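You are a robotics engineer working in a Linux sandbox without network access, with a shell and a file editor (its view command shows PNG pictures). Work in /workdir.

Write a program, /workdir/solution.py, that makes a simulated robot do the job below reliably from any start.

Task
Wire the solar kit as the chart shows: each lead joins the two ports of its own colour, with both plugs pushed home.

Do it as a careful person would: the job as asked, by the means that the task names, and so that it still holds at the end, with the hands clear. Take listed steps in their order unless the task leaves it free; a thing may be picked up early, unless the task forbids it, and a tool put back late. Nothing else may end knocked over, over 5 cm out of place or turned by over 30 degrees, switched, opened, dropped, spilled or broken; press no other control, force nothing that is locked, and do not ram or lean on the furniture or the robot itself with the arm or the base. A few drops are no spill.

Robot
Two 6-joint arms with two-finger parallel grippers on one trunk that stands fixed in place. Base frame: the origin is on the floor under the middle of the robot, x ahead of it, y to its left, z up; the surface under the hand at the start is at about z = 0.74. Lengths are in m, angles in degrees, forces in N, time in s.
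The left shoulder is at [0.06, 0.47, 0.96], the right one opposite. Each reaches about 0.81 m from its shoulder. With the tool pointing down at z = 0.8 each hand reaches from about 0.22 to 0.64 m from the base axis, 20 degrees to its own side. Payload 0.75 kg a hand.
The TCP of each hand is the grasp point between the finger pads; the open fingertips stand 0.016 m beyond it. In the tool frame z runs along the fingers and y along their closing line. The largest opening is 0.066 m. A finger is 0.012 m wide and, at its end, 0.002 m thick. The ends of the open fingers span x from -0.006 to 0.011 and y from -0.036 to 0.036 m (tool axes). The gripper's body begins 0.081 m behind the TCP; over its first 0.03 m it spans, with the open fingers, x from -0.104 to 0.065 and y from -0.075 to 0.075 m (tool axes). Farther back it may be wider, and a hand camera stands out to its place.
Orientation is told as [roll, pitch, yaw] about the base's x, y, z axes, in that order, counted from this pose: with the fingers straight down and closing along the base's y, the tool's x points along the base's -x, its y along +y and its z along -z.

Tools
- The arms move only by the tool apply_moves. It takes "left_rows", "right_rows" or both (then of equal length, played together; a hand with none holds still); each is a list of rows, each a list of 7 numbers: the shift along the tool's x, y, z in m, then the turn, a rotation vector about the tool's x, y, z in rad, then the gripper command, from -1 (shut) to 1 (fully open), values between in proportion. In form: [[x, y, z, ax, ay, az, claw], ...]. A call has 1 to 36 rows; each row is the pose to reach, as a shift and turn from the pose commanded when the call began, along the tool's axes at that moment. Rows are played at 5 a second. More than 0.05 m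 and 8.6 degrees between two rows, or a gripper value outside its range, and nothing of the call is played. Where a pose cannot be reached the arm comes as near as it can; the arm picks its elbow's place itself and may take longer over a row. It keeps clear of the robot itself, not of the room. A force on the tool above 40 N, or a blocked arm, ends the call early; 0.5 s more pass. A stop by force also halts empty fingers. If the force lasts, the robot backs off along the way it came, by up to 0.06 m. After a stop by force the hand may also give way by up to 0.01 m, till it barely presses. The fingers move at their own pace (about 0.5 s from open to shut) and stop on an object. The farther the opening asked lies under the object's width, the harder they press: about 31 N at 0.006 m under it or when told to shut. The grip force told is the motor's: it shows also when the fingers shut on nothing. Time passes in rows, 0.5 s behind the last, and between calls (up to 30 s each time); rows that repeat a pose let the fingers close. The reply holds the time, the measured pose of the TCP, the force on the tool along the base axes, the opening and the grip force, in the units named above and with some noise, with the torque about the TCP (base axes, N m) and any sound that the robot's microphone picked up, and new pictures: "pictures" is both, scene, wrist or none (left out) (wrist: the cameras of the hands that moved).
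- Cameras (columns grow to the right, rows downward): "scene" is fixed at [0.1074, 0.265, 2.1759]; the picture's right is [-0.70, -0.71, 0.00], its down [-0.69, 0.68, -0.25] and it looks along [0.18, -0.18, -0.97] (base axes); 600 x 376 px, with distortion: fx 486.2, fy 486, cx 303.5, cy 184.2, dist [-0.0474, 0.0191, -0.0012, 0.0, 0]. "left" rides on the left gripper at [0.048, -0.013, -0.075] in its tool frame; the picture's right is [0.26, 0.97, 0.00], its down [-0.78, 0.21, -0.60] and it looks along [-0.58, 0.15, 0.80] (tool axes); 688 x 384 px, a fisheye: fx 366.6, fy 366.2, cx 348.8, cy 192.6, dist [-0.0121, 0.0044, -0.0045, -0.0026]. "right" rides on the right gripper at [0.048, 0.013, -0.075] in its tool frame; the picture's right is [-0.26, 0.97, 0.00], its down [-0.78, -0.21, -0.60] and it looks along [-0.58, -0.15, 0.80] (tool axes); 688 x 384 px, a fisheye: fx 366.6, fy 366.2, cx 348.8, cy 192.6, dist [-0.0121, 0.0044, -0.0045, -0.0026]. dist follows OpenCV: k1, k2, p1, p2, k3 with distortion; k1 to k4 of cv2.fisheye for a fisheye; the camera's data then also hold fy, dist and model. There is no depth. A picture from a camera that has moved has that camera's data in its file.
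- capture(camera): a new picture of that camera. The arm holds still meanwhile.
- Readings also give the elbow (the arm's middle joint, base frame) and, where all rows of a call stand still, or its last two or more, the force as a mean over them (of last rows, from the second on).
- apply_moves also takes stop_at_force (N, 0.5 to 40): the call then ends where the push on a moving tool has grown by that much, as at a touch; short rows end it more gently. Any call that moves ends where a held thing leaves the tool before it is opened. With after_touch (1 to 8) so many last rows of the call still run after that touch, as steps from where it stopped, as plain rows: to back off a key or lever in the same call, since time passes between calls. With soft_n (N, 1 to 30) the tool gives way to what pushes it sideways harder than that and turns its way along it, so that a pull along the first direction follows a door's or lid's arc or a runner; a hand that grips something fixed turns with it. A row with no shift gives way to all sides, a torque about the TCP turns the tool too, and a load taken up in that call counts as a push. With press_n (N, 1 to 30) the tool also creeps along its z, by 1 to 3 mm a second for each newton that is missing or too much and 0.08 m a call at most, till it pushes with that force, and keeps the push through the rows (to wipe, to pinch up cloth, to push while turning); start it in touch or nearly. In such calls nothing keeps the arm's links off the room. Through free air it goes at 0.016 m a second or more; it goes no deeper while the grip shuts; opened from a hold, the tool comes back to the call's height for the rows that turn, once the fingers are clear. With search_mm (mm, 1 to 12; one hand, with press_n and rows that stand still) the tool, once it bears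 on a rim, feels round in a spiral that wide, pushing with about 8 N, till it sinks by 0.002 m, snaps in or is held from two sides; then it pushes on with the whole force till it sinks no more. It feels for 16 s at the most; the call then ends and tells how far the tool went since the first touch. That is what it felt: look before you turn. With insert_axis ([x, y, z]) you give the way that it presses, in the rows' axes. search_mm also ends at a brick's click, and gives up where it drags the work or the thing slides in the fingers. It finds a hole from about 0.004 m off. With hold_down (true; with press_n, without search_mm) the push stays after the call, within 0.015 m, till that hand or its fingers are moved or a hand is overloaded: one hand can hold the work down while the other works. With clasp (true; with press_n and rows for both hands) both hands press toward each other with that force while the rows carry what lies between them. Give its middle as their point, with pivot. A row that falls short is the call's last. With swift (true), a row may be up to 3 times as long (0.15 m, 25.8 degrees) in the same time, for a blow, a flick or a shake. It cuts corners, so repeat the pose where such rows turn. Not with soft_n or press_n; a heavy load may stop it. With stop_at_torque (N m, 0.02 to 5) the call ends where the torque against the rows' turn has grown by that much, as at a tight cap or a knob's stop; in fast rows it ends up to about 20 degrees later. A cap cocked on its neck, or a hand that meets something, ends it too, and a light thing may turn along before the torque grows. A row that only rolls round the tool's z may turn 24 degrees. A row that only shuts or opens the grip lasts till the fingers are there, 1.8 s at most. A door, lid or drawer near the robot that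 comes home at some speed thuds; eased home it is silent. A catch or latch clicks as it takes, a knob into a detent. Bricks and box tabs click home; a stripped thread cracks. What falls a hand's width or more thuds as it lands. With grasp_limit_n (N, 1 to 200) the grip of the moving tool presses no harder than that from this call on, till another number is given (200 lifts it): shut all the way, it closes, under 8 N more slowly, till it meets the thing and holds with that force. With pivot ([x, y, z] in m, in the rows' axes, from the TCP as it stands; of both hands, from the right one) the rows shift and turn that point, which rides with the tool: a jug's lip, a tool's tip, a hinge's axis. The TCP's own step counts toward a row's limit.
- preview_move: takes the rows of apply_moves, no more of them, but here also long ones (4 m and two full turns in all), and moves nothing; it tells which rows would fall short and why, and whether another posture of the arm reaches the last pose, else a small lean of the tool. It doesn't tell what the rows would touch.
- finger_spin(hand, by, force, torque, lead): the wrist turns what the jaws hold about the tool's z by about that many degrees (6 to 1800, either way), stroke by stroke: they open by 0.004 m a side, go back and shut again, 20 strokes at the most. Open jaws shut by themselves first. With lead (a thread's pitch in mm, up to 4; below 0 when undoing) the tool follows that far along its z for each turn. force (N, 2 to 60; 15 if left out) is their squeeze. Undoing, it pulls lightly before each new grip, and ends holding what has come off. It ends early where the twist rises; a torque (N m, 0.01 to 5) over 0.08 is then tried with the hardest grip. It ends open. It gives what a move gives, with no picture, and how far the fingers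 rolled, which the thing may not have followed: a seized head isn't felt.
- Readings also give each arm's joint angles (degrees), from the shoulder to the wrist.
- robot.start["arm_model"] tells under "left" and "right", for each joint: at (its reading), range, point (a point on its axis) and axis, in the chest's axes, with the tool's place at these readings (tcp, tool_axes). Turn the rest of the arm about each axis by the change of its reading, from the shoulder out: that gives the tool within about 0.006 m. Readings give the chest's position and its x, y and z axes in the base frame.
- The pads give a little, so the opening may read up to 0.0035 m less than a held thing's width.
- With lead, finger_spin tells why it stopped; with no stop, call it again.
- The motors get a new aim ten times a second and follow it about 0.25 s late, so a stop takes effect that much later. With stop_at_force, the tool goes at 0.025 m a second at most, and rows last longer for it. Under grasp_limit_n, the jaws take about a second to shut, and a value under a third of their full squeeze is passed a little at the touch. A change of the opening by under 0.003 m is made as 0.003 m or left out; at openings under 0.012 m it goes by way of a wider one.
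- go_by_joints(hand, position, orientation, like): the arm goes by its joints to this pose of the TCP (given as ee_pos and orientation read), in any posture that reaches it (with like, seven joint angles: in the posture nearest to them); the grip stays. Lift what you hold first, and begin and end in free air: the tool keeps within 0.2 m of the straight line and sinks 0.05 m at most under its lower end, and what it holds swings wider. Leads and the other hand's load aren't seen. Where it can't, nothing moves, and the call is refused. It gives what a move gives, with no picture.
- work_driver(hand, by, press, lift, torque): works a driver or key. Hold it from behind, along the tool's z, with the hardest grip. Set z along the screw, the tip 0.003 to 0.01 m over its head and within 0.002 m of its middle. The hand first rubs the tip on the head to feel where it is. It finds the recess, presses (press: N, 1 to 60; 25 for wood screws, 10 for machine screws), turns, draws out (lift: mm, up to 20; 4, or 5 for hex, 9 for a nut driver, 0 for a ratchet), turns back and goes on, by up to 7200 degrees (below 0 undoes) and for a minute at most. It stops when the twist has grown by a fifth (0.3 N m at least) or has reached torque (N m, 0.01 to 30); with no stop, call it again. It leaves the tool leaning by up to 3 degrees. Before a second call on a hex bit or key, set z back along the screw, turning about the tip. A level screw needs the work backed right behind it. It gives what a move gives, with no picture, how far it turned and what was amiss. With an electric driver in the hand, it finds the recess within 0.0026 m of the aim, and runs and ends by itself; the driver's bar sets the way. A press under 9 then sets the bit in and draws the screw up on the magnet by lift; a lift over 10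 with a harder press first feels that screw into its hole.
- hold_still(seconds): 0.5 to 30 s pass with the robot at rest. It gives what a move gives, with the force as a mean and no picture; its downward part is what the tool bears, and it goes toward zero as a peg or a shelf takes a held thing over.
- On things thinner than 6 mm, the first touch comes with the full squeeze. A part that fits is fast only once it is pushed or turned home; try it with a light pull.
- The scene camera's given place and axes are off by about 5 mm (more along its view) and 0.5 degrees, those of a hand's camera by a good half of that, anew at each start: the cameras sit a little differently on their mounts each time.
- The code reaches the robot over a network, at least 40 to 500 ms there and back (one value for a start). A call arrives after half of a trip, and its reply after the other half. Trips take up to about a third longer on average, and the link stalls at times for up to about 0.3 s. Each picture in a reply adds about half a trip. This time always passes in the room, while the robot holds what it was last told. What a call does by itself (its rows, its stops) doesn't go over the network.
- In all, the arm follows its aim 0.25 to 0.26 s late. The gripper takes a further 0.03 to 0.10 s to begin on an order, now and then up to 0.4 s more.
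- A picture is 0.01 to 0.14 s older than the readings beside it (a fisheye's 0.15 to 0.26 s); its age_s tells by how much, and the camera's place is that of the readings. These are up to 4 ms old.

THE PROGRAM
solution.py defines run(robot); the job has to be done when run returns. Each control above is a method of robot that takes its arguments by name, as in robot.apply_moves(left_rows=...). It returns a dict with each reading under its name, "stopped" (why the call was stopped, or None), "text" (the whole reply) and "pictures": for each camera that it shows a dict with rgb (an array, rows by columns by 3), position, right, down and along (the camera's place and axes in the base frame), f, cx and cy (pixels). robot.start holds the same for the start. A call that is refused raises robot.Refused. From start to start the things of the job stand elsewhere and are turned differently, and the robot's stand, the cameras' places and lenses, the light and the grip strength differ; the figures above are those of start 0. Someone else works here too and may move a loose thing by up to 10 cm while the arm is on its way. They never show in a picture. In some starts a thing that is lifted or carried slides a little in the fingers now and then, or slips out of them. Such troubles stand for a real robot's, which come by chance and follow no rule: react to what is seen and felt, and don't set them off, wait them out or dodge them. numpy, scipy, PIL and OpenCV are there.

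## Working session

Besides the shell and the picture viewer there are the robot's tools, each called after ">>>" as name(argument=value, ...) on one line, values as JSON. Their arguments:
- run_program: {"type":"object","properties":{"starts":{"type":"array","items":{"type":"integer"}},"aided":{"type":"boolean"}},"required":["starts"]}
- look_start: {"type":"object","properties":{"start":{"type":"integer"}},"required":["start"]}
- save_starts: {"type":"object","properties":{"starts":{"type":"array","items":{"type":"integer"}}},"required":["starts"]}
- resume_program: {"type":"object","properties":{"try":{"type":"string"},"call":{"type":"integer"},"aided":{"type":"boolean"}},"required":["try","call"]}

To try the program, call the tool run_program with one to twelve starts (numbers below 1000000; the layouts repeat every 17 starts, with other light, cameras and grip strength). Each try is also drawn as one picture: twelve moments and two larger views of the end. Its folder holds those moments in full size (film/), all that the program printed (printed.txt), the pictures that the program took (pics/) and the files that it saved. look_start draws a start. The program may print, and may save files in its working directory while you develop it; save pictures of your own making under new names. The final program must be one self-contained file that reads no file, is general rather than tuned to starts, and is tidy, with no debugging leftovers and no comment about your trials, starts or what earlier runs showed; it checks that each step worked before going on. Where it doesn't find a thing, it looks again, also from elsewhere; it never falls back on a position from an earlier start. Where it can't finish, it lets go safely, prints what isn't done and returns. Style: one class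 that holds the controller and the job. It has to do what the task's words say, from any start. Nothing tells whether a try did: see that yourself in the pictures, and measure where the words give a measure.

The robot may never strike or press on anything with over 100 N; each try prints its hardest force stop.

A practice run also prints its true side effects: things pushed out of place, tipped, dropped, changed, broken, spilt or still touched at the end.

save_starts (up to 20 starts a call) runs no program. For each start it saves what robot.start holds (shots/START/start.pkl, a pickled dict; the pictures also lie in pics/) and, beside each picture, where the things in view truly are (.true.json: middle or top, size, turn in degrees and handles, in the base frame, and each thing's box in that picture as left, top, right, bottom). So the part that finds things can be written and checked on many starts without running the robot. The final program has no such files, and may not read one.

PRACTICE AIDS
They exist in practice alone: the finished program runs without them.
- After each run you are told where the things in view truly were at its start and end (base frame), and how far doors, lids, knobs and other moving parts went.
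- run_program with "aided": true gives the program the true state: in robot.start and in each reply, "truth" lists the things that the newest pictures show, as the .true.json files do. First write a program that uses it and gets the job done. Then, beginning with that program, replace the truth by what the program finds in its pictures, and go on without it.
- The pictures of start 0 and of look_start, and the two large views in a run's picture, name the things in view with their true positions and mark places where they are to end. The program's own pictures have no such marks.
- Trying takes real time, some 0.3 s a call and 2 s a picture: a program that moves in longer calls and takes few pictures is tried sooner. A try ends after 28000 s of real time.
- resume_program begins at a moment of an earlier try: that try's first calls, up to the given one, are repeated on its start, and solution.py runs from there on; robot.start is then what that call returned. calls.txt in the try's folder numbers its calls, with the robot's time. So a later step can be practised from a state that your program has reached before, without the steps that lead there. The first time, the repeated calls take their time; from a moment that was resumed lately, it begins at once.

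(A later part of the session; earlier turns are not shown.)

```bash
            way = max(ways, key=lambda way: way.worth - 8 * tries[way.grip.lead.colour])
            tries[way.grip.lead.colour] += 1
            self.attempt(self.carry, way)

    def rearrange(self, port, whole):
        """Lay a lead, or one plug of it, so that a hand can take that plug to the port."""
        self.sweep()
        lead = self.leads.get(port.colour)
        if not lead:
            raise Trouble(f"the {port.colour} lead was not found")
        ways = self.lane_carries(lead) if whole else self.plug_carries(lead, port)
        if not ways:
            raise Trouble(f"no hand can take the {port.colour} cord")
        self.carry(max(ways, key=lambda way: way.worth))
        self.sweep()

    # ------------------------------------------------------------ planning a plug's way

    def roll_for(self, hand, hold, port):
        """The roll about the pin that suits the arm best at a port, and its worth."""
        rolls = np.arange(-30, 31, 10)
        homes = np.array([self.home(port, roll) for roll in rolls])
        margin = self.margin_along(hand, shifted(homes, -0.085) @ hold, homes @ hold)
        pushing = joint_margin(self.arm[hand], self.posture(hand, shifted(homes, 0.015) @ hold))
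        margin = np.minimum(margin, pushing)
        worth = np.where(margin > 3, np.minimum(margin, 12) - 0.15 * np.abs(rolls), -np.inf)
        return rolls[worth.argmax()], worth.max()

    def direct_grips(self, poses, port):
        """Grips that take plugs at these poses into the port. A plug gripped askew lines up."""
        grips = []
        for hand, lean in product(HANDS, LEANS):
            hold = hand_pose(GRIP_POINT, lean)
            _, onward = self.roll_for(hand, hand_pose(GRIP_POINT, lean - 2), port)
            for twist in (0, -9, 9) if onward > -np.inf else ():
                grasp = poses @ turned(yaw=twist) @ hold
                margin = self.margin_along(hand, shifted(grasp, z=-0.05), grasp)
                worth = onward + np.minimum(margin, 10) - 0.15 * abs(lean - 44) - 0.4 * abs(twist)
                grips.append(Record(hand=hand, hold=hold, twist=twist,
                                    worth=np.where(margin > 2, worth, -np.inf)))
        return grips

    def shut_in(self, plug):
        """Whether the kit or a seated plug leaves the fingers no room at a lying plug."""
        behind = shifted(plug.pose, -0.02)[:2, 3]
        return carried(inverse(self.face), plug.pose[:3, 3])[0] > -0.018 or any(
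            np.linalg.norm(shifted(self.home(port), -0.02)[:2, 3] - behind) < 0.035
            for port in self.ports if port.grip)

    def choose(self, plugs, ports, most_crowding):
        """A plug to take next, its port and its grip; None where no plug can be taken.

        The outer plug goes first only if its cord then keeps clear of the inner one."""
        side = np.sign(self.lanes[ports[0].colour] - self.middle)
        pairs = list(zip(sorted(plugs, key=lambda plug: side * plug.pose[1, 3]),
                         sorted(ports, key=lambda port: side * port.along)))
        if len(pairs) == 2 and side * (pairs[1][1].along - pairs[0][0].pose[1, 3]) > 0.035:
            pairs.reverse()
        for plug, port in pairs:
            grips = [grip for grip in self.direct_grips(plug.pose, port) if grip.worth > -np.inf]
            if grips and plug.crowding < most_crowding and not self.shut_in(plug):
                return plug, port, max(grips, key=lambda grip: grip.worth)
        return None

    # ------------------------------------------------------------ handling a plug

    def close_in(self, hand, grasp):
        """Bring the open fingers down along their own line, and shut them."""
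        for back in (0.026, 0.010, 0):
            self.stroke(hand, shifted(grasp, z=-back))
            self.settle(hand, 0.6)
        self.set_fingers(hand, 0.0)

    def take(self, hand, plug, hold, askew=np.eye(4)):
        """Grip a plug by its sides. Tells whether it sits squarely between the fingers."""
        self.snapped = False
        self.close_in(hand, plug.pose @ askew @ hold)
        if self.reading[hand + "_opening"] < 0.003:
            raise Trouble(f"the fingers missed the {plug.colour} plug")
        if not 0.0115 < self.reading[hand + "_opening"] < 0.0145:
            self.set_fingers(hand, NARROW_OPENING)
            return False
        found = (inverse(plug.pose) @ self.pose(hand))[:3, 3] * (1, 0, 1)
        self.held[hand] = Record(colour=plug.colour, grasp=self.pose(hand),
                                 hold=hand_pose(found, lean_of(hold)))
        return True

    def pick(self, plug, grip):
        """Look at a lying plug from close by and grip it; one on its edge is gripped aslant."""
        hand = grip.hand
        grasp = turned(yaw=heading(plug.pose) + grip.twist, at=plug.pose[:3, 3]) @ grip.hold
        self.approach(hand, grasp, NARROW_OPENING + 0.0004 * abs(grip.twist))
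        seen = best_fit(self.look(hand), plug.colour, plug.pose, DOUBT_LYING,
                        propped(plug.pose, plug.eye), DOUBT_PROPPED)
        if seen.score < 0.5:
            raise Trouble(f"the {plug.colour} plug is not where it was")
        seen.pose = turned(yaw=heading(seen.pose), at=seen.pose[:3, 3])
        seen.pose[2, 3] = max(seen.pose[2, 3], LYING)
        for tilt in (0, -22, 22):
            askew = turned(tilt, 0, grip.twist, (0, 0, 0.003 * bool(tilt)))
            if not tilt or self.margin(hand, seen.pose @ askew @ grip.hold) > 0:
                if self.take(hand, seen, grip.hold, askew):
                    return
        raise Trouble(f"the {plug.colour} plug does not lie flat and free")

    def held_pose(self, hand):
        return self.pose(hand) @ inverse(self.held[hand].hold)

    def measure_hold(self, hand):
        """Look how the plug sits in the fingers."""
        held = self.held[hand]
        if self.reading[hand + "_opening"] < 0.008:
            raise Trouble(f"the {held.colour} plug has slipped out")
        view = self.look(hand, at_ports=True)
        square = hand_pose(held.hold[:3, 3] * (1, 0, 1), lean_of(held.hold))
        plug = fit_held(view, held.colour, self.pose(hand) @ inverse(square))
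        hold = inverse(plug.pose) @ self.pose(hand)
        if not (plug.score > 0.5 and 22 < lean_of(hold) < 55
                and -0.005 < carried(hold, FINGERTIP)[0] < BODY[0]):
            raise Trouble(f"the {held.colour} plug has slipped")
        held.hold = hold

    def let_go(self, hand):
        """Open the fingers and draw them back along their own line."""
        self.set_fingers(hand, NARROW_OPENING)
        self.held.pop(hand, None)
        away = [shifted(self.pose(hand), z=-0.055), raised(self.pose(hand), 0.04)]
        self.move({hand: self.reachable(hand, away)[:1]}, pace=0.015, rest=1)

    def put_back(self, hand):
        """Take what a hand holds straight off the kit, and down to where it was picked up."""
        pose, grasp = self.pose(hand), self.held[hand].grasp
        self.stroke(hand, nudged(pose, (self.aloft(hand, pose) - pose)[:3, 3] * (1, 0, 0)))
        self.travel(hand, raised(grasp, 0.025))
        self.settle(hand)
        self.stroke(hand, raised(grasp, 0.004))
        self.whereabouts[self.held[hand].colour] = grasp[:3, 3]

    # ------------------------------------------------------------ pushing a plug home

    def pin_at(self, hand, port):
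        """How far the held pin is short of home, and how far across the port's axis."""
        x, *across = carried(inverse(self.home(port)) @ self.held_pose(hand), PIN_TIP) - PIN_TIP
        return -x, np.array(across)

    def holding(self, hand, port, short, across=(0, 0)):
        """The tool's pose that holds the plug there."""
        return shifted(self.home(port), -short, *across) @ self.held[hand].hold

    def press(self, hand, port, short, across, force):
        """Push along the pin, by aiming each soft joint as far on as that force bends it."""
        arm, (ahead, aside) = self.arm[hand], self.face[:3, :2].T
        angles = solve_joints(arm, self.holding(hand, port, short, across))
        lever = levers(arm, angles, carried(self.held_pose(hand), PIN_TIP))
        waist = force * lever[0] @ ahead
        excess = waist - np.clip(waist, -MOST_WAIST_TORQUE, MOST_WAIST_TORQUE)
        load = force * ahead - aside * excess / (lever[0] @ aside)
        return self.move({hand: [tool_at(arm, angles + lever @ load / JOINT_STIFFNESS)]}, 0.008, 1)

    def line_up(self, hand, port, aim):
        """Bring the pin into the port's mouth in ever shorter strokes."""
        for count, (short, share) in enumerate(APPROACH + 2 * APPROACH[-1:], 1):
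            self.stroke(hand, self.holding(hand, port, short, aim), pace=0.009)
            self.settle(hand, share)
            short, across = self.pin_at(hand, port)
            if count >= len(APPROACH) and np.linalg.norm(across - aim) < 0.0013:
                break
        if short > 2 * PIN_DEPTH or np.linalg.norm(across - aim) > 0.003:
            raise Trouble(f"something holds the {port.colour} plug back")
        outward = (SIDE[hand] * 0.0008, 0)
        self.stroke(hand, self.holding(hand, port, PIN_DEPTH - 0.001, aim + outward))

    def push(self, hand, port, aim, patience):
        """Push ever harder till the plug snaps in. A pin on the rim gets only so much force.

        The push tends to tip the plug's rear up, so the hand is held down against that."""
        start, (short, across) = None, self.pin_at(hand, port)
        for force in () if self.snapped else PUSH_FORCES:
            steer = aim + (across - aim) * (0.5, -0.5) - (0, 0.0005)
            free = self.press(hand, port, short - 0.001, steer, force)
            before, (short, across) = short, self.pin_at(hand, port)
            start = short if start is None else start
            on_rim = force >= patience and short > max(PIN_DEPTH - 0.002, start - 0.002)
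            bound = before - short < 0.0004 and np.linalg.norm(self.reading[hand + "_force"]) > 34
            if self.snapped or not free or on_rim or bound or across[1] - aim[1] > 0.003:
                break
        self.press(hand, port, short, across, 0)
        return self.snapped

    def draw_out(self, hand, port):
        """Pull the held plug back, ever harder, till its pin is clear of the port."""
        for force in PULL_FORCES:
            self.press(hand, port, self.pin_at(hand, port)[0] + 0.003, (0, 0), -force)
            if self.reading[hand + "_opening"] < 0.008:
                break
            if self.pin_at(hand, port)[0] > 2 * PIN_DEPTH:
                port.grip, port.home, self.snapped = None, False, False
                return self.stroke(hand, self.holding(hand, port, 0.05), pace=0.015)
        self.leave(hand, port)
        raise Trouble(f"the {port.colour} plug would not come out")

    def insert(self, hand, port):
        """Line the held plug up with the port and push it in; after a miss, try beside it."""
        held, misses = self.held[hand], []
        port.roll, _ = self.roll_for(hand, held.hold, port)
        for patience in (16, 16, 20, 20, 26, 26):
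            before = self.holding(hand, port, 0.085)
            self.travel(hand, raised(shifted(before, 0.012), 0.02), raised(before, -0.01))
            self.settle(hand)
            self.measure_hold(hand)
            port.roll, worth = self.roll_for(hand, held.hold, port)
            if worth == -np.inf:
                raise Trouble(f"the {held.colour} plug sits badly in the fingers")
            aim = next_aim(misses)
            self.line_up(hand, port, aim)
            misses.append(self.pin_at(hand, port)[1])
            if self.push(hand, port, aim, patience) or self.pin_at(hand, port)[0] < PIN_DEPTH / 2:
                return self.leave(hand, port)
            self.draw_out(hand, port)
        raise Trouble(f"the {held.colour} plug did not find its hole")

    def leave(self, hand, port):
        """Let go of a plug in its port, and see that it stays. It may snap in only then."""
        held = self.held[hand]
        port.grip = Record(hand=hand, hold=hand_pose(GRIP_POINT, lean_of(held.hold)),
                           grasp=held.grasp)
        self.let_go(hand)
        port.home = self.snapped
        self.check(port)

    def check(self, port):
        """Look whether a plug is in the port, and how deep; in doubt, look from farther off."""
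        hand, home, fits = port.grip.hand, self.home(port), []
        while True:
            view = self.look(hand)
            fits.append(best_fit(view, port.colour, home, DOUBT_SEATED, [shifted(home, -0.005)],
                                 DOUBT_SEATED))
            bare = any(np.linalg.norm(ring.place - carried(home, (BODY[0], 0, 0))) < 0.015
                       for ring in find_rings(view, self.face))
            if bare or fits[-1].score > 0.5 or len(fits) > 1:
                break
            self.stroke(hand, raised(self.pose(hand), 0.04))
        plug = max(fits, key=lambda fit: fit.score)
        if bare or plug.score < 0.33:
            self.whereabouts[port.colour] = shifted(home, -0.04)[:3, 3]
            port.grip, port.home = None, False
            raise Trouble(f"a {port.colour} plug has come out")
        short = -(inverse(home) @ plug.pose)[0, 3]
        port.home &= short < 0.003 or plug.score < 0.5
        return Record(colour=port.colour, pose=shifted(home, -np.clip(short, 0, PIN_DEPTH)))

    def inspect(self, port):
        """Go to a seated plug and look at it."""
        self.approach(port.grip.hand, shifted(self.home(port) @ port.grip.hold, z=-0.005),
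                      NARROW_OPENING)
        return self.check(port)

    def push_again(self, port):
        """A plug that is gripped askew binds in its port; a new grip frees it."""
        hand = port.grip.hand
        if not self.take(hand, self.inspect(port), port.grip.hold):
            self.let_go(hand)
            raise Trouble(f"a cord is in the way of the {port.colour} plug")
        self.held[hand].grasp = port.grip.grasp
        if self.push(hand, port, np.zeros(2), 20):
            return self.leave(hand, port)
        self.draw_out(hand, port)
        self.insert(hand, port)

    # ------------------------------------------------------------ the job

    def advance(self, colour, setbacks):
        """Push one plug of a lead home or, where none can be taken, lay the lead better."""
        ports = [port for port in self.ports_of(colour) if not port.home]
        for port in ports:
            if port.grip:
                return self.push_again(port)
        plugs = self.find(colour) if setbacks % 4 != 3 else []
        choice = self.choose(plugs, ports, 0.2 + 0.15 * setbacks)
        if not choice or len(plugs) < len(ports) and not setbacks:
            return self.rearrange(ports[0], whole=len(ports) == 2 and setbacks % 3 != 1)
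        plug, port, grip = choice
        self.pick(plug, grip)
        for mate in plugs:
            if mate is not plug:
                self.whereabouts[colour] = mate.pose[:3, 3]
        self.insert(grip.hand, port)

    def attempt(self, step, *arguments):
        """Do a step; if it goes wrong, set down what the hands hold and open them."""
        try:
            step(*arguments)
        except Trouble as trouble:
            print(trouble)
            for hand in HANDS:
                with suppress(Trouble):
                    if hand in self.held and self.reading[hand + "_opening"] > 0.001:
                        self.put_back(hand)
                with suppress(Trouble):
                    if self.opening[hand] < CORD_OPENING:
                        self.let_go(hand)
            self.held.clear()

    def plugs_home(self, colour):
        return sum(port.home for port in self.ports_of(colour))

    def wire(self, colour):
        setbacks = 0
        for _ in range(10):
            before = self.plugs_home(colour)
            if before == 2:
                break
            self.attempt(self.advance, colour, setbacks)
            setbacks = 0 if self.plugs_home(colour) > before else setbacks + 1

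    def wire_all(self):
        """Wire the leads from the middle out, look at every plug again, and mend what is amiss."""
        for _ in range(3):
            for colour in self.lanes:
                self.wire(colour)
            for port in sorted(self.ports, key=lambda port: port.along):
                if port.grip:
                    self.attempt(self.inspect, port)
            if all(self.plugs_home(colour) == 2 for colour in self.lanes):
                break

    def run(self):
        self.attempt(self.survey_kit)
        if self.lanes:
            self.attempt(self.sort_leads)
            self.wire_all()
            for hand in HANDS:
                self.attempt(self.park, hand)
        left = [colour for colour in COLOURS if self.plugs_home(colour) < 2]
        print("Not wired: " + ", ".join(left) if left else "All leads are wired.")


def run(robot):
    SolarKitWiring(robot).run()
EOF
sed -i 's/^import re$/import re\nfrom contextlib import suppress/' src/a_head.py && ./build.sh
```

```text
1462 solution.py
```

```bash
cd /workdir && ls && ls src dev && wc -l src/*.py && cat build.sh && cat src/a_head.py
```

```text
__pycache__
build.sh
dev
pics
runs
shots
solution.py
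src
start0
dev:
a_head_v1.py
a_head_v4.py
a_plug_v3.py
a_plug_v4.py
amt.py
attempts.py
b_robot_v1.py
b_robot_v4.py
b_zjob_v1.py
b_zjob_v2.py
b_zjob_v3.py
b_zjob_v4.py
ba.py
ba_003_start3.pkl
base.py
base2.py
brief.sh
cal3.py
colstat.pkl
colstat.py
colstat2.pkl
colstat2.py
dry.py
env.py
err3.pkl
errfit.py
fitdev.py
fric.py
held.pkl
held.py
held_data.py
heldeval.py
kin.py
lib.py
m0.png
m1.png
m2.png
mask.png
mkstate.py
montage.py
newfit.py
o.png
o2.png
plugfit.py
resume.txt
rings.py
s0_left.png
s0_right.png
s0_scene.png
scans.py
scenes.py
seq.py
sfm.py
sfm_003_start3.pkl
show.sh
sol.py
state.pkl
sweeps.py
t.py
t1.py
t2.py
t_cal.py
truth.py
v.png
x1.py
x2.py
x3.py
x4.py
x5.py
x6.py
x_base.py
x_exp_v1.py

src:
a_head.py
a_plug.py
b_robot.py
b_zjob.py
z_dev.py
  349 src/a_head.py
  275 src/a_plug.py
  230 src/b_robot.py
  608 src/b_zjob.py
  126 src/z_dev.py
 1588 total
#!/bin/sh
# usage: build.sh [extra files]   (no argument: the clean program)
cd /workdir && cat src/[ab]_*.py "$@" > solution.py && python -m py_compile solution.py && wc -l solution.py
"""Wire the solar kit: each lead joins the two ports of its own colour.

The hand cameras and the joints are calibrated on the ports' rings. The leads are then lifted by
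their cords and laid out side by side before their ports. Each plug is gripped by its sides,
measured in the fingers, pushed home till it snaps, and looked at again.
"""
import re
from contextlib import suppress
from itertools import product
from types import SimpleNamespace as Record

import cv2
import numpy as np
from scipy import ndimage
from scipy.optimize import least_squares
from scipy.sparse.csgraph import connected_components, dijkstra
from scipy.spatial import KDTree, distance_matrix
from scipy.spatial.transform import Rotation

HANDS = ("left", "right")
SIDE = {"left": 1, "right": -1}
JOINTS = [0, 1, 3, 4, 5, 6]
FINGERS_DOWN = np.diag([-1.0, 1.0, -1.0, 1.0])
FULL_OPENING = 0.066
MOST_LAG = np.array([0.02, 0.02, 0.02, 0.05, 0.05, 0.05])
JOINT_STIFFNESS = np.array([70.0, 130.0, 180.0, 55.0, 150.0, 30.0])
MOST_WAIST_TORQUE = 8.0
# Usual errors of an arm: its six joints, its camera's place and turn, its mount's height and tilt.
ERROR_SPREAD = np.r_[np.radians([1.5, 1, 1, 2, 3, 3]), [0.003] * 3, [0.006] * 3, 0.003, 0.004, 0.004]

# The kit's parts (m). A plug's frame lies in the middle of its body, with x toward the pin.
TABLE = 0.74
PORT_HEIGHT = 0.042
RING_RADIUS = 0.0127
BODY = np.array([0.015, 0.007, 0.007])
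ROUNDING = 0.0025
PIN_LENGTH, PIN_RADIUS = 0.010, 0.0024
SLEEVE_LENGTH, SLEEVE_RADII = 0.010, (0.0045, 0.0032)
PIN_TIP = np.array([BODY[0] + PIN_LENGTH, 0, 0])
LEAD_REACH, HALF_LEAD = 0.40, 0.21
LYING, CORD_LYING = TABLE + BODY[2], TABLE + 0.003
TABLE_BACK, TABLE_HALF_WIDTH = 0.212, 0.65
WOOD, GLOSS = (167, 121, 75), (200, 185, 165)
COLOURS = {
    "yellow": (200, 156, 28), "red": (175, 48, 38), "white": (205, 196, 182),
    "orange": (195, 97, 32), "green": (52, 122, 59), "blue": (58, 88, 150),
    "purple": (108, 56, 130),
}
LABEL = {colour: index for index, colour in enumerate(COLOURS)}
LEAST_TINT = {"yellow": 6, "red": 11, "white": 6, "orange": 3, "green": 9, "blue": 8, "purple": 7}
CONTROLLER_HALF_WIDTH = 0.14
STAND_FRONT = 0.18
OBSTACLE_TOPS = (0.945, 0.915, 0.845, 0.915)
GRIPPER_CORNERS = np.array([
    (x, side * y, z, 1) for side in (-1, 1) for z in (-0.081, -0.135)
    for x, y in ((-0.104, 0.025), (-0.03, 0.075), (0.03, 0.075), (0.065, 0.04))])

# Camera stations for the left hand, mirrored for the right: x, y, z, lean, yaw and roll.
STATIONS = [(0.36, 0.33, 0.92, 22, 0, 0), (0.42, 0.40, 0.87, 20, -20, 12),
            (0.43, 0.30, 0.84, 30, 25, -15), (0.42, 0.24, 0.88, 36, -5, 20),
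            (0.44, 0.16, 0.85, 38, 20, -10), (0.42, 0.10, 0.84, 18, -20, 0),
            (0.45, 0.05, 0.86, 38, 0, 15)]
SWEEP = (0.24, 0.08, -0.08, -0.24)
FIRST_LANE, LANE_WIDTH, LANE_DEPTH = 0.125, 0.12, 0.1
TRAVEL_HEIGHT, CARRY_HEIGHT = 0.87, 0.815
# The ways of a hand that holds a cord, ahead and up in shares of the length that hangs from it.
LIFTING = ((0.03, 0.25), (0.2, 0.7), (0.35, 1.3))
LAYING = ((1, 1.3), (1, 0.97), (0.75, 0.9), (0.45, 0.68), (0.15, 0.3), (0, 0.08), (-0.08, 0.01))
CORD_OPENING = 0.02
GRIP_POINT = (-0.004, 0, 0.012)
LEANS = (47, 44, 40, 35, 30, 26)
NARROW_OPENING = 0.025
FINGERTIP = (-0.002, 0, 0.016)
# Strokes toward a port: how far short of home each ends, and the share of its miss that is learnt.
APPROACH = ((0.046, 1), (0.027, 0.7), (0.020, 0.5), (0.0155, 0.5), (0.012, 0.5), (0.0095, 0.5))
PIN_DEPTH = 0.007
PUSH_FORCES = (7, 12, 16, 20, 23, 26, 29)
PULL_FORCES = (12, 20, 27, 33, 39, 45)

# How far a plug may be from where it is expected, along and about its own axes.
DOUBT_FOUND = np.r_[0.005, 0.005, 0.001, np.radians([2, 2, 15])]
DOUBT_LYING = np.r_[0.005, 0.005, 0.0015, np.radians([2, 3, 10])]
DOUBT_PROPPED = np.r_[0.004, 0.004, 0.003, np.radians([12, 7, 10])]
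DOUBT_HELD = np.r_[0.003, 0.0015, 0.003, np.radians([1.5, 6, 1.5])]
DOUBT_SEATED = np.r_[0.005, 0.0005, 0.0005, np.radians([4, 1, 1])]


class Trouble(Exception):
    """A step did not work."""


# ---------------------------------------------------------------- geometry

def frame(position=(0, 0, 0), turn=(0, 0, 0)):
    """Pose from a position and a rotation vector."""
    pose = np.eye(4)
    pose[:3, :3] = cv2.Rodrigues(np.array(turn, float))[0]
    pose[:3, 3] = position
    return pose


def turned(roll=0.0, pitch=0.0, yaw=0.0, at=(0, 0, 0)):
    """Pose from angles in degrees about the fixed x, y and z axes."""
    return frame(at, Rotation.from_euler("xyz", [roll, pitch, yaw], degrees=True).as_rotvec())


def inverse(pose):
    back = np.eye(4)
    back[:3, :3] = pose[:3, :3].T
    back[:3, 3] = -pose[:3, :3].T @ pose[:3, 3]
    return back


def carried(pose, points):
    return np.asarray(points) @ pose[:3, :3].T + pose[:3, 3]


def gap(goal, pose):
    """Shift and rotation vector, in the base's axes, that take pose to goal."""
    turn = Rotation.from_matrix(goal[:3, :3] @ pose[:3, :3].T).as_rotvec()
    return np.r_[goal[:3, 3] - pose[:3, 3], turn]


def distance(first, second):
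    return np.linalg.norm(first[:3, 3] - second[:3, 3])


def nudged(pose, step):
    """The pose after a shift, or a shift and a turn, in the base's axes."""
    moved = pose.copy()
    moved[:3, 3] += step[:3]
    if len(step) > 3:
        moved[:3, :3] = frame(turn=step[3:])[:3, :3] @ pose[:3, :3]
    return moved


def unit(vectors):
    return vectors / np.linalg.norm(vectors, axis=-1, keepdims=True)


def swivel(axis, angles):
    """Rotation matrices about one axis."""
    cross, angle = np.cross(np.eye(3), axis), np.asarray(angles)[..., None, None]
    return np.eye(3) + np.sin(angle) * cross + (1 - np.cos(angle)) * (cross @ cross)


def angle_about(axis, first, second):
    return np.arctan2(np.cross(first, second) @ axis,
                      (first * second).sum(-1) - (first @ axis) * (second @ axis))


def shifted(pose, x=0.0, y=0.0, z=0.0):
    """The pose, or a stack of poses, after a shift along its own axes."""
    return pose @ frame((x, y, z))


def raised(pose, height):
    return frame((0, 0, height)) @ pose


def heading(pose):
    return np.degrees(np.arctan2(pose[1, 0], pose[0, 0]))


def lean_of(hold):
    return np.degrees(np.arctan2(hold[0, 2], -hold[2, 2]))


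def hand_pose(position, lean, yaw=0.0, roll=0.0):
    """Tool pose with the fingers leaning forward from straight down by lean degrees."""
    return turned(roll, 0, yaw, position) @ turned(pitch=-lean) @ FINGERS_DOWN


def cord_hold(lean, yaw, tilt):
    """Tool pose, in a lying cord's frame, with the fingertips on the table astride the cord."""
    hold = turned(tilt, 0, yaw) @ hand_pose((0, 0, 0), lean)
    tip = carried(hold, (0.0025 - 0.0085 * np.sign(lean), 0, FINGERTIP[2]))
    return nudged(hold, (0, 0, TABLE - CORD_LYING) - tip)


# ---------------------------------------------------------------- arms

def read_arm(model, chest):
    tool = np.eye(4)
    tool[:3, :3] = Rotation.from_matrix(np.array(model["tool_axes"]).T).as_matrix()
    tool[:3, 3] = np.add(model["tcp"], chest)
    return Record(at=np.radians(model["at"])[JOINTS], range=np.radians(model["range"])[JOINTS],
                  points=np.array(model["point"])[JOINTS] + chest,
                  axes=unit(np.array(model["axis"])[JOINTS]), tool=tool)


def links(arm, angles):
    """How each link has moved from the model's posture; angles may be a stack of postures."""
    change = np.asarray(angles) - arm.at
    moved, chain = np.eye(4), []
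    for index, (axis, point) in enumerate(zip(arm.axes, arm.points)):
        joint = np.tile(np.eye(4), change.shape[:-1] + (1, 1))
        joint[..., :3, :3] = swivel(axis, change[..., index])
        joint[..., :3, 3] = point - joint[..., :3, :3] @ point
        moved = moved @ joint
        chain.append(moved)
    return chain


def tool_at(arm, angles):
    return links(arm, angles)[-1] @ arm.tool


def mounting(arm, errors):
    """The motion of a whole arm by the errors of its mount."""
    shoulder = frame(arm.points[1])
    return shoulder @ frame((0, 0, errors[12]), (*errors[13:], 0)) @ inverse(shoulder)


def solve_joints(arm, goals):
    """Joint angles for a tool pose or a stack of them, elbow up; NaN where out of reach."""
    motion = goals @ inverse(arm.tool)
    shoulder, elbow, wrist = arm.points[[1, 2, 4]]
    upper, fore = np.linalg.norm([elbow - shoulder, wrist - elbow], axis=1)
    centre = (motion @ np.r_[wrist, 1])[..., :3] - shoulder
    angles = np.tile(arm.at, centre.shape[:-1] + (1,))

    def before(joint, vectors):
        return np.einsum("...ij,...i->...j", links(arm, angles)[joint - 1][..., :3, :3], vectors)

    def bent(joint, vector):
        return swivel(arm.axes[joint], angles[..., joint] - arm.at[joint]) @ vector

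    angles[..., 0] += angle_about(arm.axes[0], wrist - shoulder, centre)
    cosine = ((centre ** 2).sum(-1) - upper ** 2 - fore ** 2) / (2 * upper * fore)
    angles[..., 2] += np.arccos(np.where(np.abs(cosine) < 1, cosine, np.nan))
    angles[..., 2] -= angle_about(arm.axes[2], elbow - shoulder, wrist - elbow)
    angles[..., 1] += angle_about(arm.axes[1], elbow - shoulder + bent(2, wrist - elbow),
                                  before(1, centre))
    pointing = before(3, motion[..., :3, :3] @ arm.axes[5])
    angles[..., 4] = np.arccos(np.clip(pointing @ arm.axes[3], -1, 1))
    angles[..., 3] += angle_about(arm.axes[3], bent(4, arm.axes[5]), pointing)
    angles[..., 5] += angle_about(arm.axes[5], arm.axes[4],
                                  before(5, motion[..., :3, :3] @ arm.axes[4]))
    return (angles + np.pi) % (2 * np.pi) - np.pi


def levers(arm, angles, point):
    """How a point on the tool moves with each joint."""
    return np.array([np.cross(link[:3, :3] @ axis, point - carried(link, centre))
                     for link, axis, centre in zip(links(arm, angles), arm.axes, arm.points)])


def joint_margin(arm, angles):
    """Degrees left to the nearest joint stop, stretched elbow or straight wrist."""
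    lowest = np.maximum(arm.range[:, 0], np.radians([-180, -180, 25, -180, 5, -180]))
    margin = np.minimum(angles - lowest, arm.range[:, 1] - angles).min(-1)
    return np.nan_to_num(np.degrees(margin), nan=-180)


# ---------------------------------------------------------------- pictures

def project(view, points):
    """Pixels of base-frame points in a hand camera's fisheye picture."""
    local = (np.asarray(points) - view.pose[:3, 3]) @ view.pose[:3, :3]
    radius = np.hypot(local[..., 0], local[..., 1]) + 1e-12
    angle = np.minimum(np.arctan2(radius, local[..., 2]), 1.3)
    bent = angle * np.polyval(view.lens, angle ** 2)
    return local[..., :2] * (bent / radius)[..., None] * view.focal + view.middle


def rays(view, pixels):
    """Base-frame directions of a hand camera's pixels."""
    flat = (np.asarray(pixels, float) - view.middle) / view.focal
    bent = np.linalg.norm(flat, axis=-1, keepdims=True) + 1e-12
    angle = bent
    for _ in range(6):
        angle = bent / np.polyval(view.lens, angle ** 2)
    return np.concatenate([flat / bent * np.sin(angle), np.cos(angle)], -1) @ view.pose[:3, :3].T


def in_picture(view, pixels):
    return ((pixels > 1) & (pixels < np.flip(view.rgb.shape[:2]) - 2)).all(-1)


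def sample(image, pixels):
    """The image's values at these pixels; zero outside it."""
    grid = np.asarray(pixels, np.float32)
    flat = grid if grid.ndim == 3 else grid.reshape(1, -1, 2)
    values = cv2.remap(image, flat[..., 0], flat[..., 1], cv2.INTER_LINEAR)
    return values.reshape(grid.shape[:-1] + image.shape[2:])


def chroma(rgb):
    """Colour with the brightness taken out."""
    rgb = np.asarray(rgb, np.float32) + 4
    return rgb / rgb.sum(-1, keepdims=True)


def colour_name(rgb):
    """The lead colour nearest in hue, or white where there is little hue."""
    hue, saturation, _ = cv2.cvtColor(np.float32([[rgb, *COLOURS.values()]]), cv2.COLOR_RGB2HSV)[0].T
    if saturation[0] < 0.33 and not 190 < hue[0] < 330:
        return "white"
    apart = np.abs((hue[1:] - hue[0] + 180) % 360 - 180) + 360 * (saturation[1:] < 0.33)
    return list(COLOURS)[apart.argmin()]


def fit_circle(points):
    terms = np.c_[2 * points, np.ones(len(points))]
    *middle, rest = np.linalg.lstsq(terms, (points ** 2).sum(1), rcond=None)[0]
    radius = np.sqrt(rest + np.dot(middle, middle))
    return np.array(middle), radius, np.abs(np.linalg.norm(points - middle, axis=1) - radius)


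def find_rings(view, face):
    """Whole port rings in a picture. The ports lie in the yz plane of the pose face."""
    axes, eye = face[:3, :3], view.pose[:3, 3]
    light = cv2.GaussianBlur(view.rgb.max(2), (0, 0), 0.7)
    angles = np.linspace(0, 2 * np.pi, 48, endpoint=False)
    spokes = np.c_[np.cos(angles), np.sin(angles)]
    scale = np.linspace(0.72, 1.3, 40)

    def toward(flat):
        return np.concatenate([np.ones(flat.shape[:-1] + (1,)), flat], -1) @ axes.T

    rings = []
    for level in np.geomspace(45, 190, 10):
        outlines, tree = cv2.findContours((light > level).astype(np.uint8), cv2.RETR_CCOMP,
                                          cv2.CHAIN_APPROX_NONE)
        for outline, (_, _, hole, parent) in zip(outlines, tree[0] if outlines else []):
            if parent >= 0 or hole < 0 or not 40 < len(outline) < 500:
                continue
            ahead = rays(view, outline[:, 0]) @ axes
            if ahead[:, 0].min() < 0.45:
                continue
            middle, radius, error = fit_circle(ahead[:, 1:] / ahead[:, :1])
            if error.mean() > 0.06 * radius or any(
                    np.linalg.norm(middle - ring.flat) < radius for ring in rings):
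                continue
            for _ in range(2):
                flat = middle + radius * scale[None, :, None] * spokes[:, None]
                colours = sample(view.rgb, project(view, eye + toward(flat)))
                colour = np.median(colours[:, :4], (0, 1))
                profile = colours[..., colour.argmax()]
                half = (profile[:, :4].mean(1) + profile[:, -12:].min(1)) / 2
                edge = [np.interp(-h, np.maximum.accumulate(-p), scale)
                        for h, p in zip(half, profile)]
                middle, radius, error = fit_circle(middle + radius * np.c_[edge] * spokes)
            hub = sample(light, project(view, eye + toward(middle + 0.4 * radius * spokes)))
            if error.max() < 0.07 * radius and np.median(hub) < 0.75 * colour.max():
                rings.append(Record(flat=middle, rgb=colour, ray=unit(toward(middle)),
                                    place=eye + toward(middle) * RING_RADIUS / radius))
    return rings
```

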